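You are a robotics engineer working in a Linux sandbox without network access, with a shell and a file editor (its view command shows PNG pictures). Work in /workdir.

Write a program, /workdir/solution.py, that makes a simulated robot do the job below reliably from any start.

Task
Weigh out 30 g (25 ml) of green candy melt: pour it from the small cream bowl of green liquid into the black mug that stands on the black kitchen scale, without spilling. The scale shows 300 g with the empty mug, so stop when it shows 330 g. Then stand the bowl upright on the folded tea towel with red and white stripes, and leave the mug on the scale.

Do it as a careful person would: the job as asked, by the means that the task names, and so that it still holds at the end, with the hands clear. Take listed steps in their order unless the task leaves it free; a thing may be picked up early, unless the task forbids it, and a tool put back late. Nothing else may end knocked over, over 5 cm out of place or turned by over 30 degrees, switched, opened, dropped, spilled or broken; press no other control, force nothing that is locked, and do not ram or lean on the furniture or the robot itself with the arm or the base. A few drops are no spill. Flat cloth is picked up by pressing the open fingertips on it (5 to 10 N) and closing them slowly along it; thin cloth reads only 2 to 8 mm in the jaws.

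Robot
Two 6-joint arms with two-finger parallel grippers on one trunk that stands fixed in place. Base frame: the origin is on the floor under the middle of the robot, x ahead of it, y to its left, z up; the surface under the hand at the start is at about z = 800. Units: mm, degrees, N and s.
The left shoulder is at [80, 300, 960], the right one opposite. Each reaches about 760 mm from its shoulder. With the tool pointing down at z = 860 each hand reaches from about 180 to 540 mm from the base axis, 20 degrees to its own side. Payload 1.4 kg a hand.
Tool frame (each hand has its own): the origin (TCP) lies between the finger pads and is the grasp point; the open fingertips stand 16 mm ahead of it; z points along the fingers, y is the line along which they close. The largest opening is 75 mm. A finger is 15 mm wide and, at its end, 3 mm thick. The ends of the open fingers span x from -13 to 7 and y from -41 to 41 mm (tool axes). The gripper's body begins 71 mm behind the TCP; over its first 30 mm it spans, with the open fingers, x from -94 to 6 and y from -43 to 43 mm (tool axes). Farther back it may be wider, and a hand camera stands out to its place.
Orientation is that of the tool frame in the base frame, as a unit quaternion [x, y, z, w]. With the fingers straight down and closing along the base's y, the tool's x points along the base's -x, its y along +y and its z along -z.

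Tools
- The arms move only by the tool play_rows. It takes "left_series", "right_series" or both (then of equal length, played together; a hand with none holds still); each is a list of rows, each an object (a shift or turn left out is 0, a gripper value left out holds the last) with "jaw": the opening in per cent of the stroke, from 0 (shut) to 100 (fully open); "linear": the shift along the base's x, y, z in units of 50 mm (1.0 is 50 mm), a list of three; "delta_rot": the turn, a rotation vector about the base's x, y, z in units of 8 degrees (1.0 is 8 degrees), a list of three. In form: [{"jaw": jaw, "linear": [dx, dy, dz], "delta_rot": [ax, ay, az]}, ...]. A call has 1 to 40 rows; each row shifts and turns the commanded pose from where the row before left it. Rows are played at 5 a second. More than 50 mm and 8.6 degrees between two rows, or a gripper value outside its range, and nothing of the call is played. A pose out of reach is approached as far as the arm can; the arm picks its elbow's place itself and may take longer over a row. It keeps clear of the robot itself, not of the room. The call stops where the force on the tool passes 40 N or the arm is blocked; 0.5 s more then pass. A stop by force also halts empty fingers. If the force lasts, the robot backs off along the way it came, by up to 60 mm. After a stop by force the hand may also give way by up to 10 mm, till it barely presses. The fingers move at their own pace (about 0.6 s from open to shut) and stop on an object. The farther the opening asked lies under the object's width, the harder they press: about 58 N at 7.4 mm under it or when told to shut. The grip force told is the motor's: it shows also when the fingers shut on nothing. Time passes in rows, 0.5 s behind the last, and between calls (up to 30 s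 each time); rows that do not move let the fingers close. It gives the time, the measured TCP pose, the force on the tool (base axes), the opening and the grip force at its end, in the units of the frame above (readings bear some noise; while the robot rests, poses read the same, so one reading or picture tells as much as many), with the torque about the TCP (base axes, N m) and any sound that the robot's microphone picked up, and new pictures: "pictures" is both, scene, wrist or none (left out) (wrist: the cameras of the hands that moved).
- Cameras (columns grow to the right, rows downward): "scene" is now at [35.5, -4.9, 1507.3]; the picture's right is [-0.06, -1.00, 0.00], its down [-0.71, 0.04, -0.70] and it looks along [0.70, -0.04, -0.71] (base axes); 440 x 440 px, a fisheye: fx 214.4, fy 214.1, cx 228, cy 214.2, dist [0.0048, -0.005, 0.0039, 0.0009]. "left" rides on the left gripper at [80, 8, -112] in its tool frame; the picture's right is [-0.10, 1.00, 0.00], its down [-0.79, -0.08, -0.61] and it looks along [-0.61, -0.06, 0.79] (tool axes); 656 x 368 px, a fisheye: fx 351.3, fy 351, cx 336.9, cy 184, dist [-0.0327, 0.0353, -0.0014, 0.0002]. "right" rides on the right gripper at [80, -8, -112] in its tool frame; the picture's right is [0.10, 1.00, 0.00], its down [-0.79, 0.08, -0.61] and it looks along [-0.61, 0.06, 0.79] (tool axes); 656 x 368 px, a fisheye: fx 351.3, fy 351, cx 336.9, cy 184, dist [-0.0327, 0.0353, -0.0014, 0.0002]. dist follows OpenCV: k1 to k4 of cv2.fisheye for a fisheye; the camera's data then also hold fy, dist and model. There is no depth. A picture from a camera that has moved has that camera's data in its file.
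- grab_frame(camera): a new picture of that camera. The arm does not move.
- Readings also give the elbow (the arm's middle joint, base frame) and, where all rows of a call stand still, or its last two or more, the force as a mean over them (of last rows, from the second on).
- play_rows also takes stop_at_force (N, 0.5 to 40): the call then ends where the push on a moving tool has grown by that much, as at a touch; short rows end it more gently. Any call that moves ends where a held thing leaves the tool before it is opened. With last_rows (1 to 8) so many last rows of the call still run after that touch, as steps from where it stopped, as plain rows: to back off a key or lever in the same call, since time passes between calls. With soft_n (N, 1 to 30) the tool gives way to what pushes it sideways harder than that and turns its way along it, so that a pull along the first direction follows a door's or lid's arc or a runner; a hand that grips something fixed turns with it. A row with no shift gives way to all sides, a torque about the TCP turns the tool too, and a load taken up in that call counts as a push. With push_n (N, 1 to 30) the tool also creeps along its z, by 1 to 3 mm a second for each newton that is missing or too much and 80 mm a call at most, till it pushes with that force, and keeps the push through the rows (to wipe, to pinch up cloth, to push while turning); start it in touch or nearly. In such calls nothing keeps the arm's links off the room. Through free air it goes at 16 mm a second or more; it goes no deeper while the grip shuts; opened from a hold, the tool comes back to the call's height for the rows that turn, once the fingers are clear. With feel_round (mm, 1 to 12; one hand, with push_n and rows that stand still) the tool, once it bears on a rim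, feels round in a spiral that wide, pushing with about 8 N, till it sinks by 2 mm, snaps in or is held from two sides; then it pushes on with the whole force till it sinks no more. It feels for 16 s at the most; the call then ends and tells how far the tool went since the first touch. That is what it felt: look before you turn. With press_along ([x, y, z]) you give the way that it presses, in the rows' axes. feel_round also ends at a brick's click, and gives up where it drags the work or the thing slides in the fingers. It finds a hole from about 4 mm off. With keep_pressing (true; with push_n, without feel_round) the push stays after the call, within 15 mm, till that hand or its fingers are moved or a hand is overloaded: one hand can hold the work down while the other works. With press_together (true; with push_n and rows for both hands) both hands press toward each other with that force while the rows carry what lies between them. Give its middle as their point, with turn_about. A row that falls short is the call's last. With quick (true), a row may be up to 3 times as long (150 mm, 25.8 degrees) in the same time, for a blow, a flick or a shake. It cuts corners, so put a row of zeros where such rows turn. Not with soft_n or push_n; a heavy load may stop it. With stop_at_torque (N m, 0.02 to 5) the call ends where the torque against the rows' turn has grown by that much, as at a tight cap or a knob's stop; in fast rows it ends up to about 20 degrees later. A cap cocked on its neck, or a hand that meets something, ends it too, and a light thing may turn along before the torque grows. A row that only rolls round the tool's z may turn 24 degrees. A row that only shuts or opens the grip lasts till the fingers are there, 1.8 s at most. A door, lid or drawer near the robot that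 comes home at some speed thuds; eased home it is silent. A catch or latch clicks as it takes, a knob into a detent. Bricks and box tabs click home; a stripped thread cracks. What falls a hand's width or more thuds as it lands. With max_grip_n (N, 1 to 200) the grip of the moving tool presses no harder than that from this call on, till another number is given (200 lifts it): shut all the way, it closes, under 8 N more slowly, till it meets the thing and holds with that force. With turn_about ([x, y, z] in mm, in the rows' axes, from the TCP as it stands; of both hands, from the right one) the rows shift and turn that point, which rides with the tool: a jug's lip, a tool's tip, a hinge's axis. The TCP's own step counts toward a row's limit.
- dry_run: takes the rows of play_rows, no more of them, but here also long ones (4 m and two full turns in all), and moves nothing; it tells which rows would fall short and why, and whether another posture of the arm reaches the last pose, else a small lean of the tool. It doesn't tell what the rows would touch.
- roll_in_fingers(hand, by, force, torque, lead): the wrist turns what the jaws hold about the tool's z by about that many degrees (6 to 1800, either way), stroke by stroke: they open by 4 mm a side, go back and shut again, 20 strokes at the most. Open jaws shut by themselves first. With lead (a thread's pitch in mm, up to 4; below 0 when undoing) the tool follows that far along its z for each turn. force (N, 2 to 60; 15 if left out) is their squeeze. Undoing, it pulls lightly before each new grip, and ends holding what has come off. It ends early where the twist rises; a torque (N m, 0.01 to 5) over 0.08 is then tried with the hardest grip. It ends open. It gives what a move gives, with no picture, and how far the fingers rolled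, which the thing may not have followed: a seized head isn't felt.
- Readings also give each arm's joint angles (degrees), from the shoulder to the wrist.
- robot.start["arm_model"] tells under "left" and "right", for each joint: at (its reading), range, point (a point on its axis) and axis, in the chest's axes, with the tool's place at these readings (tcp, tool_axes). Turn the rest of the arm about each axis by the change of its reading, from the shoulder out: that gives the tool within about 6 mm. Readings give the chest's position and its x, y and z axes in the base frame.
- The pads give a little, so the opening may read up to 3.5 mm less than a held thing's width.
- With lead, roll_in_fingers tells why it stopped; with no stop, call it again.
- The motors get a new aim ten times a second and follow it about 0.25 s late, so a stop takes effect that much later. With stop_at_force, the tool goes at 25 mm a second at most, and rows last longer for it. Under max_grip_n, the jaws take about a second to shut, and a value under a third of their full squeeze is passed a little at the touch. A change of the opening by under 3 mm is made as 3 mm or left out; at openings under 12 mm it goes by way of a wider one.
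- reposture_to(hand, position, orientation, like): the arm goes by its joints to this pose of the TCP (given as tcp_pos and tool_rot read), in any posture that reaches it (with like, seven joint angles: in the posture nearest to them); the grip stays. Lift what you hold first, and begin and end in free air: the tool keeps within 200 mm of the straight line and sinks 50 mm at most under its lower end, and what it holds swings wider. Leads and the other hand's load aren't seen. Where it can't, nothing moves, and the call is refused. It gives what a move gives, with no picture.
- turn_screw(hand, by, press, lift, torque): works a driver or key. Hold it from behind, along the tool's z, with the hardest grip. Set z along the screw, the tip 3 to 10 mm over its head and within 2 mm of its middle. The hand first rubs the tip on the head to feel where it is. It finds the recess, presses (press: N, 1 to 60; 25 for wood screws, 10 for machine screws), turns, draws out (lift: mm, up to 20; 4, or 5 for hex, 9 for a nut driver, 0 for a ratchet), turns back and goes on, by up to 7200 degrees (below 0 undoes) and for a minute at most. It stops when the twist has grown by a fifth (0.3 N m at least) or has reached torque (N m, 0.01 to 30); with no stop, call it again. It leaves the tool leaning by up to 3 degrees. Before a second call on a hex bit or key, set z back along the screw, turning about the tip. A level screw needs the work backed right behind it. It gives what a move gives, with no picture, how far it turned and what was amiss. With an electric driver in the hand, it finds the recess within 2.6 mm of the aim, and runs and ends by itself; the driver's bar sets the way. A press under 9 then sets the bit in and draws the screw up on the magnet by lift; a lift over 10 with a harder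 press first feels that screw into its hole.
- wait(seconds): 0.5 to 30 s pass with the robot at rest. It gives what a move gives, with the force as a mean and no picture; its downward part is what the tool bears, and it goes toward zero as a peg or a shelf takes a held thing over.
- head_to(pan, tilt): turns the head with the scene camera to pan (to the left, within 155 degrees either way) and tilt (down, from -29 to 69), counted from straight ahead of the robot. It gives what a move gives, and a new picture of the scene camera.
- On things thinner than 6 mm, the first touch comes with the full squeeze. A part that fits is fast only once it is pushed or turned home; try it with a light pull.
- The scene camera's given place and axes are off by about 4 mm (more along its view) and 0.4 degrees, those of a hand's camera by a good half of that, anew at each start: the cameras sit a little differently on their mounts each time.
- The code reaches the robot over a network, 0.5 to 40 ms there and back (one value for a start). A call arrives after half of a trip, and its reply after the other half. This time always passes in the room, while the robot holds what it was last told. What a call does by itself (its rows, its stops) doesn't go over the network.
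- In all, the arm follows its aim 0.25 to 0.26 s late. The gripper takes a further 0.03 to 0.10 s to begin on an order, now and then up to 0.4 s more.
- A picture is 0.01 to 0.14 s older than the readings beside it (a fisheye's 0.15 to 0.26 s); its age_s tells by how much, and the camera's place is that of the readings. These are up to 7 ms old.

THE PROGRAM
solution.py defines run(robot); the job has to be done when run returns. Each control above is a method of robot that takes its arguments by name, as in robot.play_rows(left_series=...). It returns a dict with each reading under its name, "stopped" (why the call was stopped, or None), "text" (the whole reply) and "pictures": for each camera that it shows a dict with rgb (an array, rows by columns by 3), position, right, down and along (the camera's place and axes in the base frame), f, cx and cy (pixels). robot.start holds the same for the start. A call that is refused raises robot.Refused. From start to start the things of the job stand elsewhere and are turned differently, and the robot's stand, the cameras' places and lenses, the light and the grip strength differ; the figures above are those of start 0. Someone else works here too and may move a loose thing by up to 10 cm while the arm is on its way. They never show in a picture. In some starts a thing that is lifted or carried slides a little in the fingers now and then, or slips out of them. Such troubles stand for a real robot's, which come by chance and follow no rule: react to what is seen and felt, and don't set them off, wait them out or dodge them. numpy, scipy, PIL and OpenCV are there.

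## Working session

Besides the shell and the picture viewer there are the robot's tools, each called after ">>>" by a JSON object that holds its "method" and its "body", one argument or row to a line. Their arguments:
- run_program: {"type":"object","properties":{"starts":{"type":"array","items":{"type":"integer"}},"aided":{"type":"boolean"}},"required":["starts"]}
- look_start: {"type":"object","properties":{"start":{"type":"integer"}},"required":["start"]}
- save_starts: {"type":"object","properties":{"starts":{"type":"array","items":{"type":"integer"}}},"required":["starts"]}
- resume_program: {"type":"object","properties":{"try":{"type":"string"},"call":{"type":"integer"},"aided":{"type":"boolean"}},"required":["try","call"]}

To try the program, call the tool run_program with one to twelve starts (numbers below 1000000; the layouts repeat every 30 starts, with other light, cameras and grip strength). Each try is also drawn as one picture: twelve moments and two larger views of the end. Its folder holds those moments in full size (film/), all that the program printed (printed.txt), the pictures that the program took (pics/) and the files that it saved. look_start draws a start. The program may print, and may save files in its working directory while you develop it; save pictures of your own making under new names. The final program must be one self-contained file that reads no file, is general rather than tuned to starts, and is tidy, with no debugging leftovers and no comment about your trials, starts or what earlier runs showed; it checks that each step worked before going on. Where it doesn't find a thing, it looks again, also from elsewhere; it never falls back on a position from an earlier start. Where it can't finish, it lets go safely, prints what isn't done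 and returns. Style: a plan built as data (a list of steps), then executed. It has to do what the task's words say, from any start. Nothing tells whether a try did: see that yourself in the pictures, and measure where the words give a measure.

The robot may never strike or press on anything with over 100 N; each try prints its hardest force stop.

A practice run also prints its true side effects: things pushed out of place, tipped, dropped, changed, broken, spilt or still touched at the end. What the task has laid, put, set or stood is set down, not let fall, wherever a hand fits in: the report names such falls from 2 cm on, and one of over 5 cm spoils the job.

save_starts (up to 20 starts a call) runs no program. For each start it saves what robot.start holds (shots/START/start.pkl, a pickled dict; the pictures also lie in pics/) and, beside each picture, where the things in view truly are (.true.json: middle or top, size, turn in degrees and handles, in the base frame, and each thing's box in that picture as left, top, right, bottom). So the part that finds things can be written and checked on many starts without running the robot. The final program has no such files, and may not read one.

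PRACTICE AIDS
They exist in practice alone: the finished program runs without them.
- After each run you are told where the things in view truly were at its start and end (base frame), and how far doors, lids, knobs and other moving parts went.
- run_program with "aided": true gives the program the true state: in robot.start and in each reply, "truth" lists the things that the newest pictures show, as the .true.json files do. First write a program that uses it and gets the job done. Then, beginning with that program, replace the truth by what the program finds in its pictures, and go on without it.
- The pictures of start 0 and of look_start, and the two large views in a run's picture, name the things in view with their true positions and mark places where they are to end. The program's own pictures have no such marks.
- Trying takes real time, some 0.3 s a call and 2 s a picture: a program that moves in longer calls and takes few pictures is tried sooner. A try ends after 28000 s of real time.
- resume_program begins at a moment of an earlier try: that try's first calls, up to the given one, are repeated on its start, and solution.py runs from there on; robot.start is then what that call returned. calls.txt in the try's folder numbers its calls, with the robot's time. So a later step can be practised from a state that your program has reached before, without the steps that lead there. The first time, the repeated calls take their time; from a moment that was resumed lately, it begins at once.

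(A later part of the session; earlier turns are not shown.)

```bash
cd /workdir; cat src/f_plan* 
```

```text
# ---------------------------------------------------------------- choosing poses

FREE_HEIGHT, CARRY_HEIGHT = TABLE + 185, TABLE + 225
LEANS = range(24, 63, 2)
PINCH_DEPTHS = [40, 52, 62], [25, 22, 18]  # less deep at a great lean, where the wall's curve wedges the fingers
LIP_PAST_MIDDLE, POUR_CLEARANCE = 8.0, 18.0
PEEK_TILT, DRY_TILT, FULL_TILT = 3.0, 8.0, 60.0
EASY_POSTURE = np.array([0.0, 30.0, 90.0, 20.0, 90.0, 0.0])
BOWL_HULL = np.vstack([circle(r, z, 24) for r, z in [(BOWL_R, 0), *BOWL_PROFILE, (20, -BOWL_H)]])
HAND_BALLS = np.array([[88, 0, -123, 20], [50, 0, -124, 12], [-3, 18, 5, 10], [-3, -18, 5, 10],
                       [-18, 22, -35, 22], [-18, -22, -35, 22], [-20, 25, -86, 30], [-20, -25, -86, 30],
                       [-66, 25, -86, 32], [-66, -25, -86, 32], [-44, 0, -135, 42], [-44, 0, -185, 45]], float)
TRUNK, TABLE_THINGS = [0, 0, 2000, 100], [500, 0, TABLE + 30, 2000]


def hand_balls(tool):
    return np.c_[apply(tool, HAND_BALLS[:, :3]), HAND_BALLS[:, 3]]


def balls(kin, q):
    """Balls (x, y, z, radius) that cover a hand and its arm."""
    tool, points, _ = kin.chain(q)
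    links = np.vstack([np.linspace(points[1], points[2], 5), np.linspace(points[2], points[3], 5)])
    return np.vstack([hand_balls(tool), np.c_[links, np.full(10, 48.0)]])


def room(spheres, posts):
    """The least gap between balls and upright posts (x, y, top, radius)."""
    posts = np.asarray(posts, float)[:, None]
    beside = np.hypot(spheres[:, 0] - posts[..., 0], spheres[:, 1] - posts[..., 1]) - posts[..., 3]
    over = spheres[:, 2] - posts[..., 2]
    distance = np.where((beside > 0) & (over > 0), np.hypot(beside, over), np.maximum(beside, over))
    return float((distance - spheres[:, 3]).min())


def handle_posts(mug):
    """Posts that cover the mug's handle, whichever way it points."""
    return [[*(mug - 12 * UP), MUG_R + 24], [*(mug - 30 * UP), MUG_R + 38]]


def apart(a, b):
    """The least gap between two sets of balls."""
    return float((np.linalg.norm(a[:, None, :3] - b[:, :3], axis=2) - a[:, None, 3] - b[:, 3]).min())


def joint_room(kin, q):
    """Degrees to the nearest joint limit or to a nearly straight elbow."""
    return float(min((q - kin.low).min(), (kin.high - q).min(), q[2] - 18))


def trace(kin, poses, q=EASY_POSTURE):
    """Joint angles along straight lines through the poses, or None where they leave the arm's reach."""
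    path = []
    for A, B in zip(poses[:1] + poses, poses):
        distance, angle = gap(A, B)
        count = max(1, math.ceil(max(distance / 35, angle / 12)))
        for i in range(1, count + 1):
            q, miss = kin.inverse(blend(A, B, i / count), q, 25)
            if miss > 0.5 or joint_room(kin, q) < 5:
                return None
            path.append(q)
    return path


def cheapest(options, what):
    """The option (cost, ...) that costs least, without its cost."""
    if not options:
        raise Setback(f"found no way to {what}")
    return min(options, key=lambda option: option[0])[1:]


def pinch(side, lean):
    """The tool's pose in the bowl's frame (origin mid rim), astride the wall on its left (1) or right (-1)."""
    out, forward = np.array([0.0, side, 0.0]), np.array([1.0, 0.0, 0.0])
    depth, slope, lean = np.interp(lean, *PINCH_DEPTHS), math.radians(WALL_SLOPE), math.radians(lean)
    down_wall = -math.cos(slope) * UP - math.sin(slope) * out
    y = side * (math.cos(slope) * out - math.sin(slope) * UP)
    z = math.cos(lean) * down_wall + math.sin(lean) * forward
    tips = ((BOWL_R - 2.2) * out + (depth - FINGER[2, 0] * math.sin(lean)) * down_wall
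            + min(0.5 * depth * math.tan(lean), 10) * forward)
    return pose(tips - FINGER[2, 2] * z, np.array([np.cross(y, z), y, z]).T)


def pinch_depth(grip):
    """How far below the rim the fingertips reach."""
    return -apply(grip, FINGER[1:3])[:, 2].min()


def approach(kin, bowl, lean):
    """Tool poses on the way to the pinch: in free air, where the camera has a good look, just over the rim, on it."""
    grasp, way = bowl @ pinch(kin.side, lean), heading(kin.shoulder, bowl[:3, 3])

    def raised(back, rise, nod):
        p = grasp[:3, 3] - (back + 2.5 * nod) * along(way) + rise * UP
        return pose(p, turn(along(way + 90), nod) @ grasp[:3, :3])

    nod = 0.75 * max(0, lean - 28)
    return [raised(80, 150, nod), raised(58, 55, nod), raised(13, 30, 0), grasp]


def plan_grasp(arms, rim, mug, posts, failed):
    """The arm, the fingers' lean and their swing, unlike those that failed, for pinching the rim on that arm's side."""
    @functools.lru_cache(None)
    def pour_cost(arm, lean):
        return min([cost for cost, _ in pour_headings(arm.kin, pinch(arm.kin.side, lean), mug)], default=math.inf)

    options = []
    for swings in ((20, 30, 40), (-10, 0, 10, 50, 60, 70)):
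        for arm, swing, lean in itertools.product(arms, swings, LEANS):
            yaw = heading(arm.kin.shoulder, rim) + arm.kin.side * swing
            poses = [shifted(T, 8 * UP) for T in approach(arm.kin, level(rim, yaw), lean)]
            path = trace(arm.kin, poses[-1:]) and trace(arm.kin, poses)
            swept = path and np.vstack([balls(arm.kin, q) for q in path])
            if path and room(swept, posts + [TRUNK]) > 8 and pour_cost(arm, lean) < math.inf:
                cost = (0.4 * abs(lean - 38) + 0.6 * max(0, lean - 54) + 0.8 * max(0, 38 - path[-1][2])
                        + 0.4 * max(0, max(q[2] for q in path) - 150)
                        + 0.3 * max(0, 45 - room(swept, posts)) + 0.2 * max(0, 20 - room(swept, handle_posts(mug)))
                        + 0.05 * abs(swing - 30) + 0.4 * pour_cost(arm, lean) + 5 * failed.count((arm, swing)))
                options.append((cost, arm, lean, swing))
        if options:
            break
    return cheapest(options, "reach the bowl")


def bent_elbow_lean(arm, bowl, lean, margin):
    """The least lean from this one on that leaves the elbow well bent, even if the bowl stands farther by margin."""
    farther = shifted(bowl, margin * along(heading(arm.kin.shoulder, bowl[:3, 3])))
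    for lean in range(lean, LEANS[-1] + 1):
        path = trace(arm.kin, [farther @ pinch(arm.kin.side, lean)], arm.q)
        if path and path[0][2] > 34:
            break
    return lean


def pour_pose(mug, yaw, way, tilt):
    """The bowl's pose, tipped towards the heading `way`, with both its lip and its foot over the mug's mouth.

    A slow stream clings to the outer wall and drips off farther down, so the lip goes past the mug's middle.
    """
    tipped = pose(R=turn(along(way + 90), tilt)) @ level(-BOWL_R * along(way), yaw)
    height = POUR_CLEARANCE - apply(tipped, BOWL_HULL)[:, 2].min()
    return shifted(tipped, mug + height * UP + LIP_PAST_MIDDLE * along(way))


def strain(kin, path):
    """A cost for coming near the joints' limits."""
    return max(0, 30 - min(min(joint_room(kin, q), 170 - q[2]) for q in path))


def pour_headings(kin, grip, mug):
    """The bowl's headings over the mug, as (cost, heading); cheap where the arm can tip it away from the fingers."""
    options = []
    for swing in range(-40, 61, 10):
        yaw = heading(kin.shoulder, mug) + kin.side * swing
        poses = [pour_pose(mug, yaw, yaw - 90 * kin.side, tilt) for tilt in (0, 30, FULL_TILT)]
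        if trace(kin, [shifted(poses[0], 15 * UP) @ grip]):
            path = trace(kin, [B @ grip for B in [shifted(poses[0], 50 * UP)] + poses])
            options.append(((strain(kin, path) if path else 80) + 0.1 * abs(swing - 10), yaw))
    return options


def pour_ways(kin, grip, mug, yaw, tilts, present):
    """Headings to tip the bowl to, as (cost, heading). Tipping it partly back towards the wrist shortens the reach."""
    options = []
    for back in (0, 15, 30, 45):
        way = yaw - (90 + back) * kin.side
        path = trace(kin, [pour_pose(mug, yaw, way, tilt) @ grip for tilt in tilts])
        if path:
            options.append((strain(kin, path) + 0.1 * back + 6 * (way != present), way))
    return options


def plan_peek(arm, grip, mug, yaw):
    """A pose of the bowl beside the mug at which the holding hand's camera sees the mug's whole rim."""
    way, options = yaw - 90 * arm.kin.side, []
    ring = mug + np.vstack([circle(MUG_R, n=24), circle(MUG_R + 10, n=24)])
    for short, back, rise in itertools.product((45, 65, 85), (0, 20, 40), (0, 8, 16)):
        B = shifted(pour_pose(mug, yaw, way, PEEK_TILT), rise * UP - short * along(way) - back * along(yaw))
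        if trace(arm.kin, [shifted(B, 45 * UP) @ grip, B @ grip]):
            cam = arm.camera_at(B @ grip)
            cam.hide_behind(apply(B, BOWL_HULL))
            options.append((-sample(cam.free, cam.project(ring)).mean() - 0.003 * rise + 0.0005 * (back + short), B))
    return cheapest(options, "look at the mug")[0]


def plan_aside(kin, grip, start):
    """A pose of the held bowl that leaves the scene camera's view of the table free."""
    options = []
    for bearing, distance, swing, drop in itertools.product((28, 20), (350, 400, 450, 500), (0, 20), (0, 30)):
        spot = kin.shoulder + distance * along(kin.side * bearing)
        B = level([spot[0], spot[1], CARRY_HEIGHT - drop], kin.side * (bearing + swing))
        if trace(kin, [blend(start, B, 0.3) @ grip, B @ grip]):
            options.append((gap(start, B)[0] - 20 * bearing + 10 * drop + max(0, 400 - distance), B))
    return cheapest(options, "hold the bowl aside")[0]


def plan_set_down(kin, grip, spot, posts):
    """The bowl's pose on the spot, turned so that the arm can stand it there."""
    options = []
    for swing in range(-30, 61, 10):
        place = level(spot + BOWL_H * UP, heading(kin.shoulder, spot) + kin.side * swing)
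        path = trace(kin, [shifted(place @ grip, rise * UP) for rise in (110, -10)])
        free = min(room(balls(kin, q), posts) for q in path) if path else -99
        if free > -5:
            tight = min(joint_room(kin, q) for q in path)
            options.append((max(0, 25 - tight) + 0.5 * max(0, 50 - free) + 0.1 * abs(swing - 20), place))
    return cheapest(options, "set the bowl down")[0]


def plan_view(arm, display, others, posts, tried):
    """Joint angles, unlike those tried, at which this hand's camera reads the display clear of the other arm."""
    def clearance(spheres):
        return min(room(spheres, posts + [TRUNK, TABLE_THINGS]), apart(spheres, others) - 5)

    kin, options = arm.kin, []
    camera_axes = turn([0, 1, 0], 16) @ np.array([[0, 0, 1], [-1, 0, 0], [0, -1, 0]])
    views = [(distance / math.sin(math.radians(slope)), distance, slope)
             for distance in (200, 230, 260, 290) for slope in (35, 45, 55, 65, 75)]
    for coarseness, distance, slope in sorted(views):
        for bearing, roll in itertools.product(range(70, 181, 15), range(0, 360, 30)):
            sight = turn(UP, kin.side * bearing + 180) @ turn([0, 1, 0], slope)
            eye = display - distance * sight[:, 0]
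            tool = pose(eye, sight @ turn([1, 0, 0], roll) @ camera_axes) @ np.linalg.inv(arm.mount)
            in_sight = apart(np.c_[np.linspace(eye, display, 8)[:6], np.full(6, 35)], others) > 0
            path = in_sight and clearance(hand_balls(tool)) > 25 and trace(kin, [tool])
            free = path and clearance(np.vstack([balls(kin, q) for q in np.linspace(arm.q_aim, path[0], 12)]))
            if path and free > 25:
                q = path[0]
                cost = (0.1 * coarseness + 0.4 * max(0, 55 - free) + 0.5 * max(0, 20 - joint_room(kin, q))
                        + 0.3 * max(0, -10 - q[1]) + sum(max(0, 40 - np.abs(q - old).max()) for old in tried))
                options.append((cost, q))
        if any(cost < 0.1 * coarseness + 2 for cost, _ in options):
            break
    return cheapest(options, "see the scale's display")[0]
```

```bash
cd /workdir; cat src/g_job* | head -420
```

```text
# ---------------------------------------------------------------- the job

HEAD_POSES = [(0, 50), (0, 62), (-18, 45), (18, 45)]
GOOD_BOWL_FIT, GOOD_HELD_FIT, GOOD_MUG_FIT = 0.3, 0.45, 0.42
LOOSE_DEPTH, LOOSE_WIDTH = 10.0, 2.4
ROUNDS, PORTIONS = 8, 12


class Job:
    """The steps of the job, and what is known so far."""

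    def __init__(self, robot):
        self.link = Link(robot)
        self.arms = [Arm(self.link, hand) for hand in ("left", "right")]
        self.bowl = self.mug = self.scale = self.towel = None
        self.holder = self.viewer = self.display = None
        self.grip = self.grip_width = self.home = self.pour_yaw = self.pour_way = None
        self.candles, self.bad_grasps, self.bad_views = [], [], []
        self.sag, self.headroom = np.zeros(3), 0
        self.flow_tilt, self.grams = DRY_TILT, EMPTY_GRAMS
        self.weighed = False

    # -- what is known

    def posts(self):
        plate = [[*apply(self.scale, [x, 0, 0]), SCALE_SIZE[1] / 2 + 5] for x in (-30, 30)]
        return self.candles + plate + [[*self.mug, MUG_R]]

    def over_towel(self, point):
        return np.abs(apply(np.linalg.inv(self.towel), point)[:2]).max() < TOWEL_SIDE / 2 - 30

    def bowl_is_wanted(self):
        return not self.holder and not (self.weighed and self.over_towel(self.bowl))

    def held_pose(self):
        return self.holder.pose @ np.linalg.inv(self.grip)

    def has_slid(self):
        return abs(self.holder.width - self.grip_width) > 0.15

    # -- looking round

    def park_free_hands(self):
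        if self.holder and self.holder.width < 0.6:
            self.holder = None
        for arm in self.arms:
            if arm is not self.holder:
                if arm is not self.viewer:
                    if arm.width < 30:
                        arm.set_jaws([45] * 3)
                    arm.rise()
                arm.park()
        self.viewer = self.display = None

    def hold_aside(self):
        self.raise_bowl()
        self.carry(plan_aside(self.holder.kin, self.grip, self.held_pose()), 80)

    def survey(self):
        for pan, tilt in HEAD_POSES:
            cam = Camera(self.link.call("head_to", pan=pan, tilt=tilt)["pictures"]["scene"])
            towel, scale = find_towel(cam), find_scale(cam)
            mug = None if scale is None else find_mug(cam, scale)
            bowl = None if towel is None else find_bowl(cam, towel[2, 3], towel[:3, 3], TOWEL_SIDE / 2, 0.25)
            if bowl is None:
                bowl = self.bowl if self.holder else find_bowl(cam, TABLE, np.array([450, 0]), 430, 0.52)
            found = {"towel": towel, "scale": scale, "mug": mug, "bowl": bowl}
            missing = [name for name, place in found.items() if place is None]
            if not missing:
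                self.towel, self.scale, self.mug, self.bowl = towel, scale, mug, bowl
                self.candles = self.candles if self.holder else find_candles(cam)
                return
        raise Setback("cannot see the " + " or the ".join(missing))

    # -- taking the bowl

    def sight_bowl(self, arm, expected, span):
        """The pose of the standing bowl, from the hand's camera."""
        cam = arm.look()
        bowl, fit = locate(cam, expected, bowl_outline, span)
        from_above = unit(cam.p - bowl[:3, 3])[2] > 0.25
        if fit < GOOD_BOWL_FIT or gap(bowl, expected)[0] > span + 6 or from_above and not shows_green(cam, bowl):
            raise Setback("the bowl does not stand where it was seen")
        return bowl

    def pick_up(self):
        arm, lean, swing = plan_grasp(self.arms, self.bowl, self.mug, self.posts(), self.bad_grasps)
        yaw = heading(arm.kin.shoulder, self.bowl) + arm.kin.side * swing
        self.bad_grasps.append((arm, swing))
        high, look = approach(arm.kin, level(self.bowl + 8 * UP, yaw), lean)[:2]
        arm.swing(trace(arm.kin, [high])[0])
        arm.line(look)
        bowl = self.sight_bowl(arm, level(self.bowl, yaw), 45)
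        lean = bent_elbow_lean(arm, bowl, lean, 6)
        arm.nudge(approach(arm.kin, bowl, lean)[2], 40, jaws=[45])
        bowl = self.sight_bowl(arm, level(bowl[:3, 3], yaw), 20)
        grip = pinch(arm.kin.side, bent_elbow_lean(arm, bowl, lean, 3))
        for _ in range(3):
            bowl = self.straddle_rim(arm, bowl, yaw, grip)
            if self.shut_on_rim(arm, bowl, pinch_depth(grip) - 5):
                self.home, self.bad_grasps = level(bowl[:3, 3], yaw), []
                return self.lift_off()
        raise Setback("the fingers did not get a firm hold of the bowl's wall")

    def straddle_rim(self, arm, bowl, yaw, grip):
        """Brings the open fingers astride the rim, and gives the bowl's pose as last seen."""
        arm.nudge(shifted(bowl @ grip, 1.5 * UP), 25)
        for tries in range(10):
            bowl = self.sight_bowl(arm, level(bowl[:3, 3], yaw), 12)
            shift = (bowl @ grip)[:3, 3] - arm.pose[:3, 3]
            ahead, across, up = shift @ bowl[:3, :3]
            slack = 1 + 0.1 * max(0, tries - 2)
            if abs(across) < 2.3 * slack and -1.8 * slack < up < 3.5 * slack and abs(ahead) < 6:
                return bowl
            if abs(ahead + 0.7 * up) > 5:
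                arm.nudge(bowl @ grip, 15)
            else:
                arm.trim(0.8 * shift, bowl[:3, 0])
        raise Setback("the fingers did not get astride the rim")

    def shut_on_rim(self, arm, bowl, least_depth):
        """Shuts the fingers slowly, and opens them again unless they have the wall deep between them."""
        arm.set_jaws([38, 31, 24, 17, 10, 0, 0, 0, 0])
        held, fit = locate_held(arm.look(), bowl, arm.pose)
        grip = np.linalg.inv(held if fit > GOOD_HELD_FIT else bowl) @ arm.pose
        if 1.5 < arm.width < 12 and pinch_depth(grip) > least_depth:
            self.holder, self.grip, self.grip_width, self.sag = arm, grip, arm.width, np.zeros(3)
            return True
        arm.set_jaws([12, 20, 28, 36, 45, 45])
        return False

    def lift_off(self):
        """Lifts from the shoulder, so that the bowl is not dragged."""
        arm, ground = self.holder, self.holder.pose[2, 3]
        for step in [[0, -4.5, -0.5, -1, 0, 0]] + [[0, -1.5, 0, 0, 0, 0]] * 5:
            arm.line(arm.kin.forward(arm.q_aim + step), 40)
            if arm.pose[2, 3] > ground + 20:
                break
        self.follow_bowl()
        self.check_firm()
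        self.raise_bowl()

    # -- carrying it

    def check_hold(self):
        if self.holder.width < 0.6:
            raise Setback("the bowl has slipped out of the fingers")

    def follow_bowl(self):
        """Looks where the bowl now sits in the fingers, and gives the picture.

        If the picture leaves doubt and the fingers have closed much further, the bowl counts as hanging by its rim.
        """
        arm = self.holder
        cam = arm.look()
        self.check_hold()
        bowl, fit = locate_held(cam, self.held_pose(), arm.pose)
        if fit > GOOD_HELD_FIT:
            self.grip = np.linalg.inv(bowl) @ arm.pose
        elif arm.width < max(LOOSE_WIDTH, 0.6 * self.grip_width):
            self.grip = shifted(self.grip, (pinch_depth(self.grip) - LOOSE_DEPTH / 2) * UP)
        self.grip_width = arm.width
        return cam

    def check_firm(self):
        if self.has_slid():
            self.follow_bowl()
        if pinch_depth(self.grip) < LOOSE_DEPTH or self.holder.width < LOOSE_WIDTH:
            self.give_up_hold()

    def give_up_hold(self):
        """Puts the bowl down, so that it is picked up anew unless the melt is as good as weighed out."""
        self.weighed = self.grams >= WANTED_GRAMS - 1
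        if np.linalg.norm((self.held_pose() - self.home)[:2, 3]) < 100:
            self.stand_bowl(self.home, 10)
        else:
            self.park_free_hands()
            self.raise_bowl()
            self.set_on_towel()
        self.flow_tilt = max(DRY_TILT, self.flow_tilt - 8)
        raise Setback("the hold was no longer good, so the bowl was put down")

    def steer(self, bowl, speed, spin=20):
        """Takes the held bowl to a pose, and learns how far the arm falls short for the next move."""
        goal = bowl @ self.grip
        if gap(self.holder.pose, goal)[0] > 100:
            self.sag = 8 * UP
        self.holder.line(shifted(goal, self.sag), speed, spin)
        self.check_hold()
        miss = goal[:3, 3] - self.holder.pose[:3, 3]
        if np.linalg.norm(miss) > 3 and not self.holder.fell_short:
            self.sag = np.clip(self.sag + 0.6 * miss, -30, 30)

    def carry(self, bowl, speed, spin=20):
        if self.has_slid():
            self.follow_bowl()
        self.steer(bowl, speed, spin)

    def raise_bowl(self):
        """Levels the bowl and raises it over all that stands near, drawing it in if the arm is stretched."""
        kin, now = self.holder.kin, self.held_pose()
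        back = np.clip(np.linalg.norm((now[:3, 3] - kin.shoulder)[:2]) - 520, 0, 65)
        spot = now[:3, 3] - back * along(heading(kin.shoulder, now[:3, 3]))
        self.carry(level([spot[0], spot[1], CARRY_HEIGHT], heading(np.zeros(2), now[:2, 0])), 60)

    def bring_to_mug(self):
        arm = self.holder
        self.check_firm()
        try:
            self.pour_yaw = cheapest(pour_headings(arm.kin, self.grip, self.mug), "reach the mug")[0]
            self.pour_way = None
            peek = plan_peek(arm, self.grip, self.mug, self.pour_yaw)
        except Setback:
            self.give_up_hold()
        self.carry(level(peek[:3, 3] + 45 * UP, self.pour_yaw), 80)
        self.carry(shifted(peek, 15 * UP), 40, 8)
        self.carry(peek, 30)
        cam = self.follow_bowl()
        self.check_firm()
        cam.hide_behind(apply(self.held_pose(), BOWL_HULL))
        mug, fit = locate(cam, pose(self.mug), mug_outline, 42, tilt=3.0)
        if fit < GOOD_MUG_FIT or np.linalg.norm(mug[:3, 3] - self.mug) > 42:
            raise Setback("the mug does not stand where it was seen")
        self.mug = mug[:3, 3]
        self.choose_way()
        self.carry(shifted(self.pour_pose(PEEK_TILT), 10 * UP), 40)

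    # -- weighing

    def pour_pose(self, tilt):
        return pour_pose(self.mug + self.headroom * UP, self.pour_yaw, self.pour_way, tilt)

    def choose_way(self):
        """Chooses which way to tip the bowl as it now sits in the fingers."""
        tilts = np.linspace(max(PEEK_TILT, self.flow_tilt - 16), np.clip(self.flow_tilt + 10, 42, FULL_TILT), 3)
        mug = self.mug + self.headroom * UP + self.sag
        options = pour_ways(self.holder.kin, self.grip, mug, self.pour_yaw, tilts, self.pour_way)
        if not options:
            self.give_up_hold()
        way = min(options)[1]
        if way != self.pour_way:
            self.pour_way, self.flow_tilt = way, max(DRY_TILT, self.flow_tilt - 4)

    def read_scale(self):
        return self.display.read(self.viewer.look(settle=False))

    def steady_grams(self):
        """What the scale shows once it has stopped changing, or None where it can't be read."""
        last = None
        for _ in range(5):
            self.link.call("wait", seconds=1.0)
            grams = self.read_scale()
            if grams is not None and grams == last and EMPTY_GRAMS - 3 <= grams < EMPTY_GRAMS + 150:
                return grams
            last = grams
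        return None

    def change_view(self):
        """Brings the free hand's camera to a new place over the display."""
        arm, kin = next(arm for arm in self.arms if arm is not self.holder), self.holder.kin
        tipping = [self.pour_pose(tilt) for tilt in (0, 25, 50)]
        others = np.vstack([balls(kin, kin.inverse(B @ self.grip, self.holder.q)[0]) for B in tipping]
                           + [[*apply(B, -10 * UP), BOWL_R + 3] for B in tipping])
        if self.viewer:
            arm.park()
        face = self.scale @ pose([DISPLAY_X, 0, 0])
        q = plan_view(arm, face[:3, 3], others, self.posts() + handle_posts(self.mug), self.bad_views)
        self.viewer, self.display = arm, Display(face)
        arm.swing(q)

    def give_up_view(self):
        self.bad_views.append(self.viewer.q_aim)
        self.display = None

    def weigh(self):
        """Reads the resting scale, from other places where glare or an arm is in the way."""
        for _ in range(4):
            if self.display is None:
                self.change_view()
            grams = self.steady_grams()
            if grams is not None:
                self.grams = grams
                return
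            self.give_up_view()
        raise Setback("cannot read the scale")

    def stream(self, goal, most_tilt):
        """Tips the bowl bit by bit until the scale is about to show the goal. Gives False if nothing runs at most_tilt.

        While the melt runs in, the display can jump either way. Only its rises count, so the portion errs low.
        A leap of a few grams is partly the stream's push; a far greater one means that the bowl touches the mug.
        """
        tilt, shown, counted, history, unread, push = self.flow_tilt, self.grams, self.grams, [], 0, 0
        self.steer(self.pour_pose(tilt), 30, 12)
        while not self.has_slid() and not self.holder.fell_short:
            self.steer(self.pour_pose(tilt), 30, 15)
            self.flow_tilt = tilt
            grams, now = self.read_scale(), self.link.readings["clock"]
            if grams is None:
                unread += 1
                if unread > 1:
                    self.give_up_view()
                    break
                continue
            if grams > shown + 20:
                self.headroom += 8
                break
            push = 2 if grams > shown + 3 else push
            counted += grams - shown if grams >= shown else 1
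            shown, history, unread = grams, history[-3:] + [(now, counted)], 0
            flow = (counted - history[0][1]) / max(now - history[0][0], 0.5)
            missing = goal + push - counted
            if missing <= 0.9 * flow:
                break
            if flow < min(1.8, 0.2 + 0.1 * missing):
                if tilt >= most_tilt and flow == 0:
                    return False
                tilt = min(most_tilt, tilt + (1.5 if counted <= EMPTY_GRAMS else 0.7 if missing > 4 else 0.5))
        return True

    def stop_stream(self):
        self.steer(shifted(self.pour_pose(max(0, self.flow_tilt - 16)), 6 * UP), 60, 25)
        self.flow_tilt = max(DRY_TILT, self.flow_tilt - 1.5)
        self.link.call("wait", seconds=3.0)

    def pour(self):
        """Pours most of the melt, then tops up; after each portion it reads the resting scale.

        Melt that is held back at the lip comes in a gush, so the bowl is not tipped much farther for the last gram.
        """
        runs = True
        for _ in range(PORTIONS):
            missing = WANTED_GRAMS - self.grams
            if missing <= 0 or not runs:
                break
            self.check_firm()
            self.choose_way()
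            goal = WANTED_GRAMS - 2 if missing > 15 else WANTED_GRAMS
            try:
                runs = self.stream(goal, self.flow_tilt + 4 if missing == 1 else FULL_TILT)
            finally:
                self.stop_stream()
            self.weigh()
        self.carry(shifted(self.pour_pose(0), 25 * UP), 40, 12)
        self.weigh()
        if self.grams < WANTED_GRAMS - 1:
            raise Setback(f"the scale shows only {self.grams} g")
        self.weighed = True

    # -- setting it down

    def check_towel(self):
        if towel_has_moved(Camera(self.link.call("grab_frame", camera="scene")["pictures"]["scene"]), self.towel):
            raise Setback("the towel does not lie where it was seen")

    def hover_over(self, place):
        self.carry(shifted(place, (max(self.held_pose()[2, 3], FREE_HEIGHT + 10) - place[2, 3]) * UP), 80)
        self.carry(shifted(place, 60 * UP), 60)

    def stand_bowl(self, place, doubt):
        """Lowers the bowl until the arm no longer follows, within doubt of the place's height, and lets go."""
        arm, free_lag = self.holder, math.inf
        self.carry(shifted(place, 30 * UP), 40)
        for _ in range(16):
            arm.line(shifted(arm.aim, -4 * UP), 15)
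            self.check_hold()
            lag = arm.pose[2, 3] - arm.aim[2, 3]
            free_lag = min(free_lag, lag)
            if lag > free_lag + 7 and self.held_pose()[2, 3] < place[2, 3] + doubt:
                break
        else:
            raise Setback("the bowl does not touch down")
        arm.set_jaws([12, 20, 28, 36, 45, 45])
        self.holder = None
        arm.line(shifted(arm.aim, 50 * UP), 40)

    def set_on_towel(self):
        self.check_towel()
        self.follow_bowl()
        place = plan_set_down(self.holder.kin, self.grip, self.towel[:3, 3], self.posts() + handle_posts(self.mug))
        self.hover_over(place)
        self.check_towel()
        self.stand_bowl(place, 22)

    def put_back(self):
        self.raise_bowl()
        self.hover_over(self.home)
        self.stand_bowl(self.home, 10)

    def check_result(self):
        if not self.over_towel(self.bowl):
            raise Setback("the bowl does not stand on the towel")
        if self.grams > WANTED_GRAMS + 2:
            print(f"Not as asked: the scale shows {self.grams} g, more than {WANTED_GRAMS} g.")
        else:
            print(f"Done: the scale shows {self.grams} g and the bowl stands on the towel.")

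    def let_go_safely(self):
        """Stands a held bowl on the towel, or else where it came from, and takes the hands away."""
        for action in (self.park_free_hands, lambda: self.holder and self.set_on_towel(),
                       lambda: self.holder and self.put_back(), self.park_free_hands):
            try:
                action()
            except Setback as setback:
                print(f"While letting go: {setback}.")


Step = collections.namedtuple("Step", "goal action needed", defaults=[lambda: True])


def build_plan(job):
    def unweighed():
        return not job.weighed

    def holding():
        return job.holder

    return [
```

```bash
cd /workdir; sed -n 418,470p src/g_job.py; cat src/e_arm.py; cat src/c_scene.py src/d_read.py; cat dev/build.sh dev/wrap.py dev/fake.py
```

```text
        return job.holder

    return [
        Step("take the free hands out of the way", job.park_free_hands),
        Step("hold the bowl out of the view", job.hold_aside, holding),
        Step("find the bowl, the scale, the mug and the towel", job.survey),
        Step("pick up the bowl", job.pick_up, job.bowl_is_wanted),
        Step("bring the bowl over the mug", job.bring_to_mug, unweighed),
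        Step("read the scale", job.weigh, unweighed),
        Step(f"pour until the scale shows {WANTED_GRAMS} g", job.pour, unweighed),
        Step("take the watching hand away", job.park_free_hands),
        Step("stand the bowl on the towel", job.set_on_towel, holding),
        Step("take the hands away", job.park_free_hands),
        Step("look at the result", job.survey),
        Step("check the result", job.check_result),
    ]


def execute(plan):
    """Runs the steps that are still needed, and gives the one that failed, or None."""
    for step in plan:
        try:
            if step.needed():
                step.action()
        except Setback as setback:
            print(f"Could not {step.goal}: {setback}.")
            return step
    return None


def run(robot):
    job = Job(robot)
    plan = build_plan(job)
    for _ in range(ROUNDS):
        failed = execute(plan)
        if failed is None:
            return
    job.let_go_safely()
    print(f"Not done: {failed.goal}.")
    if not job.weighed:
        print(f"The {WANTED_GRAMS - EMPTY_GRAMS} g are not weighed out; the scale last showed {job.grams} g.")


# ---------------------------------------------------------------- moving the arms

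class Link:
    """The robot's controls, with the newest value of each reading."""

    def __init__(self, robot):
        self.robot, self.readings = robot, dict(robot.start)

    def call(self, control, **arguments):
        try:
            reply = getattr(self.robot, control)(**arguments)
        except self.robot.Refused as refusal:
            raise Setback(f"{control} was refused: {refusal}")
        self.readings.update(reply)
        return reply


class Arm:
    """One arm. It keeps apart where it was told to go (aim) and where its soft joints got to (pose)."""
    FRICTION = np.array([0.25, 0.8, 0.5, 0.45, 0.45, 0.4])

    def __init__(self, link, hand):
        self.link, self.hand = link, hand
        self.kin = Kinematics(link.readings, hand)
        self.aim_at_pose()
        self.fell_short = False
        self.lens = Camera(link.readings["pictures"][hand])
        self.mount = np.linalg.inv(self.pose) @ pose(self.lens.p, self.lens.R)
        self.mount[:3, 3] += camera_shift(self.lens.placed(self.mount), self.width)

    def reading(self, name):
        return self.link.readings[f"{self.hand}_{name}"]

    @property
    def width(self):
        return self.reading("width")

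    @property
    def pose(self):
        return pose(self.reading("tcp_pos"), Rot.from_quat(self.reading("tool_rot")).as_matrix())

    @property
    def q(self):
        return self.kin.inverse(self.pose, np.array(self.reading("joint angles"))[Kinematics.MOVING])[0]

    def aim_at_pose(self):
        self.aim, self.q_aim, self.slack = self.pose, self.q, np.zeros(6)

    def camera_at(self, tool):
        return self.lens.placed(tool @ self.mount)

    def look(self, settle=True):
        if settle:
            self.link.call("wait", seconds=0.5)
        cam = self.camera_at(self.pose)
        cam.rgb = self.link.call("grab_frame", camera=self.hand)["pictures"][self.hand]["rgb"]
        for corners in fingers(self.width):
            cam.hide_behind(apply(self.pose, corners))
        return cam

    def play(self, poses, jaws=None):
        for first in range(0, len(poses), 40):
            part, rows = poses[first:first + 40], []
            for i, (A, B) in enumerate(zip([self.aim] + part, part)):
                rows.append({"linear": ((B[:3, 3] - A[:3, 3]) / 50).tolist(),
                             "delta_rot": (rotvec(B[:3, :3] @ A[:3, :3].T) / 8).tolist()})
                if jaws is not None:
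                    rows[-1]["jaw"] = float(jaws[min(first + i, len(jaws) - 1)])
            lag = self.q_aim - self.q
            reply = self.link.call("play_rows", **{self.hand + "_series": rows})
            self.fell_short = any("out of reach" in name for name in reply)
            if reply["stopped"]:
                self.aim_at_pose()
                raise Setback(f"the {self.hand} arm was stopped: {reply['stopped']}")
            if self.fell_short:
                return self.aim_at_pose()
            self.aim, self.q_aim = part[-1], self.kin.inverse(part[-1], self.q)[0]
            self.slack = np.clip(self.slack + self.q_aim - self.q - lag, -self.FRICTION, self.FRICTION)

    @staticmethod
    def eased(seconds):
        count = max(1, math.ceil(7.5 * seconds))
        s = np.arange(1, count + 1) / count
        return s * s * (3 - 2 * s)

    def line(self, goal, speed=120, spin=25, jaws=None):
        distance, angle = gap(self.aim, goal)
        self.play([blend(self.aim, goal, s) for s in self.eased(max(distance / speed, angle / spin))], jaws)

    def swing(self, q):
        distance, angle = gap(self.aim, self.kin.forward(q))
        seconds = max(np.abs(q - self.q_aim).max() / 25, distance / 140, angle / 25)
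        self.play([self.kin.forward(self.q_aim + s * (q - self.q_aim)) for s in self.eased(seconds)])

    def set_jaws(self, jaws):
        self.play([self.aim] * len(jaws), jaws)

    def nudge(self, goal, speed, jaws=None):
        """Aims so that the joints, friction and all, come to rest at the goal."""
        step = self.kin.inverse(goal, self.q)[0] - self.q
        extra = self.FRICTION * np.clip(step / 0.25, -1, 1) - self.slack
        self.line(self.kin.forward(self.q_aim + step + extra), speed, jaws=jaws)

    def trim(self, shift, loose):
        """Shifts the tool a little with the wrist alone; along the way `loose` it may end anywhere."""
        T, points, axes = self.kin.chain(self.q)
        across, wrist, step = np.eye(3) - np.outer(loose, loose), slice(3, 5), np.zeros(6)
        J = np.radians(across @ np.cross(axes, T[:3, 3] - points).T)
        step[wrist] = np.linalg.lstsq(J[:, wrist], across @ shift, rcond=None)[0]
        step += np.where(abs(step) > 0.2, 0.5 * (self.FRICTION * np.sign(step) - self.slack), 0)
        self.line(self.kin.forward(self.q_aim + step), 20)

    def rise(self):
        """Lifts the empty hand over all that stands near, pitching it forward where the reach asks for it."""
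        p = self.aim[:3, 3]
        axis = along(heading(self.kin.shoulder, p) + 90)
        goals = [pose([p[0], p[1], FREE_HEIGHT], turn(axis, -pitch) @ self.aim[:3, :3]) for pitch in range(0, 41, 5)]
        if p[2] < FREE_HEIGHT - 5:
            self.line(next((T for T in goals if trace(self.kin, [T], self.q)), goals[0]), 80)

    def park(self):
        goal = pose([300, 400 * self.kin.side, FREE_HEIGHT + 15], pointing_down(15 * self.kin.side, 15))
        if gap(self.aim, goal)[0] > 1:
            self.swing(self.kin.inverse(goal, EASY_POSTURE)[0])
        if self.width < 70:
            self.set_jaws([100] * 4)


# ---------------------------------------------------------------- things in the scene picture

class Map:
    """A scene picture drawn from above, as if all in it lay at one height. Rows run along x, columns along y."""
    CELL, CORNER, SHAPE = 2.0, np.array([100.0, -600.0]), (450, 600)

    def __init__(self, cam, z):
        xy = np.moveaxis(np.indices(self.SHAPE), 0, -1) * self.CELL + self.CORNER
        self.points = np.dstack([xy, np.full(self.SHAPE, z)])
        self.colour = sample(log_colour(cam.rgb, 0.5), cam.project(self.points))
        self.light = self.colour.mean(2)
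        red, table = self.colour[..., 0] - self.colour[..., 1], self.light > np.median(self.light)
        self.red = red - np.median(red[table])
        self.dark = self.colour[..., 0] < np.median(self.colour[table, 0]) - 0.9

    def offsets(self, reach):
        n = round(reach / self.CELL)
        return np.mgrid[-n:n + 1, -n:n + 1] * self.CELL

    def peak(self, score):
        cell = np.unravel_index(score.argmax(), self.SHAPE)
        return float(score[cell]), self.points[cell]

    def within(self, middle, reach):
        return np.linalg.norm(self.points[..., :2] - middle[:2], axis=-1) < reach

    def stripes(self):
        return cv2.morphologyEx((self.red > 0.3).astype(np.uint8), cv2.MORPH_OPEN, np.ones((3, 3))) > 0


def blobs(mask):
    count, labels = cv2.connectedComponents(mask.astype(np.uint8))
    return [labels == i for i in range(1, count)]


def mean_over(img, mask):
    return cv2.filter2D(img, -1, (mask / mask.sum()).astype(np.float32))


def find_towel(cam):
    """Pose of the middle of the top of the red-striped square, or None."""
    top = Map(cam, TABLE + TOWEL_H)
    stripes = top.stripes()
    whole = cv2.morphologyEx(stripes.astype(np.uint8), cv2.MORPH_CLOSE, np.ones((13, 13)))
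    for blob in sorted(blobs(whole), key=np.sum, reverse=True):
        middle, sides, yaw = cv2.minAreaRect(top.points[blob, :2].astype(np.float32))
        share = stripes[blob].sum() * top.CELL ** 2 / TOWEL_SIDE ** 2
        if 0.75 * TOWEL_SIDE < min(sides) and max(sides) < 1.15 * TOWEL_SIDE and 0.25 < share < 0.8:
            return level([*middle, TABLE + TOWEL_H], yaw)
    return None


def towel_has_moved(cam, towel):
    """Whether red stripes show beside the place where the towel lay."""
    top = Map(cam, towel[2, 3])
    red = top.points[top.stripes() & ~top.dark & top.within(towel[:3, 3], 200)]
    beside = np.abs(apply(np.linalg.inv(towel), red)).max(1) > TOWEL_SIDE / 2 + 12
    return beside.sum() * top.CELL ** 2 > 400


def find_scale(cam):
    """Pose of the middle of the dark plate whose light display lies towards its -x, or None."""
    top, found = Map(cam, TABLE + SCALE_H), []
    for yaw in range(-30, 31, 5):
        u, v = np.tensordot(turn(UP, -yaw)[:2, :2], top.offsets(150), 1)
        plate = np.maximum(abs(u) - SCALE_SIZE[0] / 2, abs(v) - SCALE_SIZE[1] / 2)
        face = np.maximum(abs(u - DISPLAY_X) - DISPLAY_SIZE[0] / 2, abs(v) - DISPLAY_SIZE[1] / 2)
        lit = mean_over(top.light, face < 0) - mean_over(top.light, abs(face - 6) < 6)
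        edge = mean_over(top.light, (abs(plate - 6) < 6) & (u < 20))
        edge -= mean_over(top.light, (abs(plate + 6) < 6) & (u < 20))
        found.append((*top.peak(np.minimum(lit, edge) + 0.2 * (lit + edge)), yaw))
    score, middle, yaw = max(found, key=lambda f: f[0])
    return level(middle, yaw) if score > 0.6 else None


def find_mug(cam, scale):
    """Middle of the mug's light rim over the scale, or None."""
    top = Map(cam, scale[2, 3] + MUG_H)
    r = np.hypot(*top.offsets(52))
    near = np.tensordot(unit((cam.p - scale[:3, 3])[:2]), top.offsets(52), 1) > 0.2 * r
    rim, inside, outside = abs(r - MUG_R + 2) < 2.5, abs(r - MUG_R + 10) < 3, abs(r - MUG_R - 6) < 3
    line = mean_over(top.light, rim) - mean_over(top.light, inside | outside)
    step = mean_over(top.light, (rim | inside) & near) - mean_over(top.light, outside & near)
    score, middle = top.peak((line + 0.3 * step) * top.within(scale[:3, 3], 100))
    return middle if score > 0.33 else None


def find_bowl(cam, ground, middle, reach, least_score):
    """Middle of the rim of a bowl of green that stands at height ground within reach of middle, or None."""
    top = Map(cam, ground + BOWL_H)
    r = np.hypot(*top.offsets(56))
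    yellow = top.colour[..., 1] > np.maximum(math.log(150), top.colour[..., 2] + 0.9)
    green = np.clip(-top.red / 0.35, 0, 1) * ~yellow
    disc = mean_over(green, r < BOWL_R - 6) - mean_over(green, abs(r - BOWL_R - 5) < 4)
    shading = mean_over(top.light ** 2, r < BOWL_R - 14) - mean_over(top.light, r < BOWL_R - 14) ** 2
    score, rim = top.peak((disc - np.minimum(np.sqrt(abs(shading)), 0.15)) * top.within(middle, reach))
    return rim if score > least_score else None


def find_candles(cam):
    """The glowing candles as upright posts (x, y, top, radius)."""
    rgb, posts = cam.rgb.astype(float), []
    for blob in blobs((rgb[..., :2].min(2) > 150) & (rgb[..., 2] < 0.3 * rgb[..., 1])):
        if blob.sum() > 80:
            ground = cam.on_level(np.argwhere(blob)[:, ::-1], TABLE)[:, :2] - cam.p[:2]
            near, far = np.percentile(np.linalg.norm(ground, axis=1), [0.5, 99.5])
            height = (cam.p[2] - TABLE) * (1 - (near + 1.6 * CANDLE_R) / far)
            posts.append([*(cam.p[:2] + (near + CANDLE_R) * unit(ground.mean(0))), TABLE + height, CANDLE_R])
    return posts


# ---------------------------------------------------------------- the scale's display

# The digits 0 to 9 and the letter g, one character for each square mm.
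GLYPHS = """
....--..... .....-..... ....--..... ....--..... ........... ...------.. ....---.... ..-------.. ....--..... ....--..... ............
..+####+... ...+###.... .-+####+-.. .-+####+-.. .....+##+.. .+#######+. ..-#####-.. -########+- .-+#####-.. ..+####+-.. ............
.+######+.. .+#####.... -########-. -########-. ....+###+.. -########+. .-#######+. -#########. -########+. .########.. ............
-##+..+##-. -######.... +##+..+##+. +##+..+##+. ...-####+.. -##+....... .###-.-##+. .--...-##+. -##+..-##+. -##+..+##+. ............
+##-..-##+. -+-.+##.... -+-...-##+. -+-...-##+. ...#####+.. -##-....... -##-....... ......+##-. +##-...##+. +##....###. .-+###++##-.
+##....##+. ....+##.... ......-##+. ......+##-. ..+#+-##+.. -##++++-... +##-....... .....+##-.. -##-..-##+. +##....+##. -#########+.
+##....###. ....###.... .....-###-. ...-++##-.. .-##..+#+.. -#######+-. +#######+.. ....-###... .-##++##+.. +##-..-###- +##+-.-###-.
+##....###. ....###.... ....-###+.. ...+###+... .##-..+#+.. +###++###+. +####+###+. ....+##-... .-######-.. +###--+###- ###-...+##-.
+##....###. ....###.... ...+###+... ...-++##+.. +#+...+#+.. .--...-###- +##-..-###. ...-##+.... -###+-+##-. .+########. ###....-##-.
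+##....##+. ....###.... ..+##+-.... ......+##+. ##+--+###-. .......+##- +##....###- ...###-.... +##-...###- ..----+###. ###....-##-.
+##-..-##+. ....###.... .+##+...... ---....###- ##########+ .......+##- +##....+##. ..-###..... ##+....+##- .......##+. ###....+##-.
-##+..+##-. ....###.... -##+....... ###...-###. -++++####+- +#+-..-###. -##+...##+. ..-##+..... +##....###- -++...-##-. +##-..-###-.
.###++##+.. -+++###+++. ####++++++. +###++###-. .....-##+.. +###++###+. .###++###-. ..+##+..... -##+-+###+. -###++###.. -###++####-.
.-######-.. +#########- ##########- .+######+.. .....-##+.. .+######+.. .-######+.. ..+##+..... .+######+.. .+######-.. .-########-.
...-++-.... .---------. ----------. ..--++-.... ......--... ..---+-.... ...--+-.... ..---...... ..-+++-.... ..--++-.... ...--..-##-.
........... ........... ........... ........... ........... ........... ........... ........... ........... ........... .--....+##-.
........... ........... ........... ........... ........... ........... ........... ........... ........... ........... -###+-+##+..
........... ........... ........... ........... ........... ........... ........... ........... ........... ........... .+######+-..
"""
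FACE = (144, 68)


def ink(glyph, left):
    """A glyph as it lies on the display's face, which is drawn at 2 px a mm with 5 mm of border."""
    cells = np.float32([[".-+#".index(c) / 3 for c in row.split()[glyph]] for row in GLYPHS.strip().splitlines()])
    return cv2.warpAffine(cells, np.float32([[2, 0, 2 * left + 0.5], [0, 2, 14.5]]), FACE)


def contrast(img, size=6.0):
    """The picture's fine detail at an even strength, free of glare and shade."""
    detail = img - cv2.GaussianBlur(img, (0, 0), size)
    return detail / np.sqrt(cv2.GaussianBlur(detail * detail, (0, 0), 1.5 * size) + 1e-6)


class Display:
    """Finds the scale's display in a hand's picture and reads its three digits."""

    def __init__(self, frame):
        self.frame, self.warp = frame, None
        self.blank = np.full(FACE[::-1], 0.15, np.float32)
        self.blank[10:58, 10:134] = 1
        self.blank -= ink(10, 49.75)
        self.digits = np.array([[ink(d, 10 + 11.2 * k) for d in range(10)] for k in range(3)])
        typical = self.blank - self.digits[0, 3] - self.digits[1:].mean(1).sum(0)
        self.typical = contrast(cv2.GaussianBlur(typical, (0, 0), 1.5))

    def pixels(self, cam, warp, size):
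        """Where the points of a drawing lie in the picture; warp takes them to mm on the display."""
        uv = np.stack([*np.meshgrid(np.arange(size[0]), np.arange(size[1])), np.ones(size[::-1])], -1) @ warp.T
        return cam.project(apply(self.frame, np.stack([-uv[..., 1], -uv[..., 0], 0 * uv[..., 0]], -1)))

    def find(self, cam, grey):
        wide = np.array([[1.0, 0, -120], [0, 1.0, -100]])
        top = contrast(cv2.GaussianBlur(sample(grey, self.pixels(cam, wide, (240, 200))), (0, 0), 0.8), 3.0)
        found = []
        for size, angle in itertools.product((0.88, 0.94, 1.0, 1.07, 1.14), range(-12, 13, 3)):
            M = cv2.getRotationMatrix2D((72, 34), angle, size / 2) + [[0, 0, -36], [0, 0, -17]]
            match = cv2.matchTemplate(top, cv2.warpAffine(self.typical, M, (72, 34)), cv2.TM_CCOEFF_NORMED)
            _, score, _, at = cv2.minMaxLoc(match)
            found.append((score, M + np.c_[np.zeros((2, 2)), at + wide[:, 2]]))
        return max(found, key=lambda f: f[0])[1]

    def settle(self, cam, grey, warp):
        face = cv2.GaussianBlur(sample(grey, self.pixels(cam, warp, FACE)), (0, 0), 1.0)
        try:
            score, step = cv2.findTransformECC(self.typical, contrast(face), np.eye(2, 3, dtype=np.float32),
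                                               cv2.MOTION_AFFINE, (3, 25, 1e-3), None, 3)
        except cv2.error:
            return warp, 0.0
        return warp @ np.vstack([step, [0, 0, 1]]), score

    def digit_fits(self, seen, kernel):
        """How well each digit, blurred by the kernel, fits at each of the three places."""
        shown, fits = self.digits.mean(1), np.zeros((3, 10))
        for k in (0, 2, 1, 2):
            x, rest = round(20 + 22.4 * k), self.blank - shown.sum(0) + shown[k]
            for d, digit in enumerate(self.digits[k]):
                look = contrast(cv2.filter2D(rest - digit, -1, kernel))[13:46, x:x + 21]
                fits[k, d] = cv2.matchTemplate(seen[12:47, x - 2:x + 23], look, cv2.TM_CCOEFF_NORMED).max()
            shown[k] = self.digits[k, fits[k].argmax()]
        return fits

    def read(self, cam):
        """The grams shown, or None where the picture leaves doubt."""
        grey = cam.rgb.astype(np.float32).mean(2)
        warp, score = (None, 0.0) if self.warp is None else self.settle(cam, grey, self.warp)
        if score < 0.75:
            warp, score = self.settle(cam, grey, self.settle(cam, grey, self.find(cam, grey))[0])
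        if score < 0.6:
            return None
        self.warp, uv = warp, self.pixels(cam, warp, FACE)
        seen = contrast(cv2.GaussianBlur(sample(grey, uv), (0, 0), 0.8))
        offsets = np.moveaxis(np.mgrid[-7:8, -7:8], 0, -1) @ [uv[35, 49] - uv[34, 49], uv[34, 50] - uv[34, 49]]
        kernels = [np.exp(-0.5 * (offsets ** 2).sum(-1) / blur ** 2) for blur in (0.7, 1.05, 1.5)]
        fits = max((self.digit_fits(seen, k / k.sum()) for k in kernels), key=lambda f: f.max(1).sum())
        second, best = np.sort(fits)[:, -2:].T
        digits, sure = fits.argmax(1), (best > 0.72) & (1 - best < 0.75 * (1 - second))
        if not sure[0]:
            digits[0] = EMPTY_GRAMS // 100
        return int(digits @ [100, 10, 1]) if sure[1:].all() else None
#!/bin/bash
cd /workdir; cat src/[a-z]_*.py $@ > solution.py; python3 -c "import ast;ast.parse(open('solution.py').read())"; wc -l solution.py


# ======== development wrapper
import pickle, builtins, time, traceback
np.set_printoptions(precision=1, suppress=True, linewidth=200)
def log(*a):
    with open('log.txt', 'a') as f: builtins.print(*a, file=f)
def print(*a):
    log('##', *a); builtins.print(*a)
_S = dict(n=0, link=None, job=None, quiet=False)
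def _tr(name='small bowl'):
    return [(t['centre'], t['yaw'], t['tilt']) for t in _S['link'].readings.get('truth', []) if t['name'] == name]
_call = Link.call
def call(self, control, **kw):
    _S['link'] = self
    r = _call(self, control, **kw); _S['n'] += 1
    if r.get('pictures') and not _S['quiet']:
        pickle.dump({k: v for k, v in self.readings.items() if k != 'arm_model'}, open(f"rep{_S['n']:03d}.pkl", 'wb'))
    for k in r:
        if 'out of reach' in k: log(_S['n'], 'SHORT', r[k])
    if r.get('stopped'): log(_S['n'], 'STOPPED', r['stopped'], r.get('text', '')[:300])
    return r
Link.call = call
_locate = locate
def locate(cam, T, outline, span, **kw):
    M, s = _locate(cam, T, outline, span, **kw)
    pickle.dump(dict(cam=cam.__dict__, T=T, M=M, outline=outline.__name__, span=span, kw=kw, s=s), open(f"fit{_S['n']:03d}{outline.__name__[0]}.pkl", 'wb'))
    log(_S['n'], outline.__name__[:4], span, 'fit %.2f' % s, 'at', M[:3, 3], 'd', M[:3, 3] - T[:3, 3], 'tilt', M[:2, 2] * 57.3, apply(M, [0, 0, -19.5]) if outline is bowl_outline else '', _tr('small bowl' if outline is bowl_outline else 'mug'))
    return M, s
def _wrap(cls, name, after):
    f = getattr(cls, name)
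    def g(self, *a, **k):
        r = f(self, *a, **k); after(self, r, *a); return r
    g.__name__ = name
    setattr(cls, name, g)
def _arm(tag):
    return lambda a, r, *x: log(_S['n'], tag, a.hand, 'p', a.pose[:3, 3], 'lag', a.aim[:3, 3] - a.pose[:3, 3], 'q4 %.0f' % a.q[2], 'w', a.width, 'F', a.reading('force'))
_lh = locate_held
def locate_held(cam, T, tool):
    M, s = _lh(cam, T, tool); B = np.linalg.inv(M) @ tool
    pickle.dump(dict(cam=cam.__dict__, T=T, M=M, outline='bowl_outline', span=0, tool=tool, s=s), open(f"fit{_S['n']:03d}h.pkl", 'wb'))
    w = min(_S['link'].readings[h + '_width'] for h in ('left', 'right'))
    log(_S['n'], 't%.0f HELD fit %.2f w %.1f depth %.1f lean %.1f slope %.1f tilt %.1f' % (_S['link'].readings['clock'], s, w, pinch_depth(B), np.degrees(np.arctan2(-B[2, 0], -B[2, 2])), np.degrees(np.arcsin(abs(B[2, 1]))), np.degrees(np.arccos(M[2, 2]))), 'd', M[:3, 3] - T[:3, 3], _tr())
    return M, s
for n in ('nudge', 'trim', 'set_jaws', 'swing'): _wrap(Arm, n, _arm(n))
_wrap(Arm, 'line', lambda a, r, goal, speed=0, *x: speed == 15 and _S['job'].holder and _arm('line')(a, r))
_wrap(Job, '__init__', lambda j, r, *x: _S.update(job=j))
_wrap(Job, 'survey', lambda j, r: log(_S['n'], 'survey bowl', j.bowl, 'mug', j.mug, 'towel', j.towel[:3, 3], 'scale', j.scale[:3, 3], np.array(j.candles).round().tolist()))
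def _carry(j, r, B, *x):
    H = j.held_pose()
    _S['carry'] = '%d t%.1f carry tilt %.1f/%.1f err %s sag %s w %.1f q4 %.0f' % (_S['n'], j.link.readings['clock'], math.degrees(math.acos(min(1, B[2, 2]))), math.degrees(math.acos(min(1, H[2, 2]))), H[:3, 3] - B[:3, 3], j.sag, j.holder.width, j.holder.q[2])
    if not _S['quiet']: log(_S['carry'])
_wrap(Job, 'steer', _carry)
_wrap(Job, 'read_scale', lambda j, r: log(_S['carry'] if _S['quiet'] else _S['n'], '->', r))
_stream = Job.stream
def stream(self, rise, *a):
    log('stream to', rise)
    _S['quiet'] = True
    try: return _stream(self, rise, *a)
    finally: _S['quiet'] = False
Job.stream = stream
_pg = plan_grasp
def plan_grasp(*a):
    r = _pg(*a); log('grasp', r[0].hand, r[1], round(r[2])); return r

_wrap(Job, 'choose_way', lambda j, r: log(_S['n'], 'way back', round(abs(j.pour_way - j.pour_yaw) - 90)))

_F = dict(k=0, regrip=False)
_survey = Job.survey
def survey(self):
    _survey(self); _F['k'] += 1
    rng = np.random.default_rng(int(abs(self.link.robot.start['left_tcp_pos'][0] * 10 + self.link.robot.start['right_tcp_pos'][1] * 70)) + _F['k'])
    d = rng.uniform(35, 100) * along(rng.uniform(0, 360))
    if _F['k'] == 1:
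        self.bowl = self.bowl + d * [-1 if d[0] > 0 else 1, 1, 1]; print('FAKE bowl', d)
    elif _F['k'] == 2:
        d = d * 0.75; self.mug = self.mug + d; self.scale = shifted(self.scale, d); print('FAKE mug', d)
    elif _F['k'] == 3:
        self.towel = shifted(self.towel, d); print('FAKE towel', d)
Job.survey = survey
_cf = Job.check_firm
def check_firm(self):
    if self.grams > 315 and not _F['regrip']:
        _F['regrip'] = True; print('FAKE regrip'); self.give_up_hold()
    _cf(self)
Job.check_firm = check_firm
```

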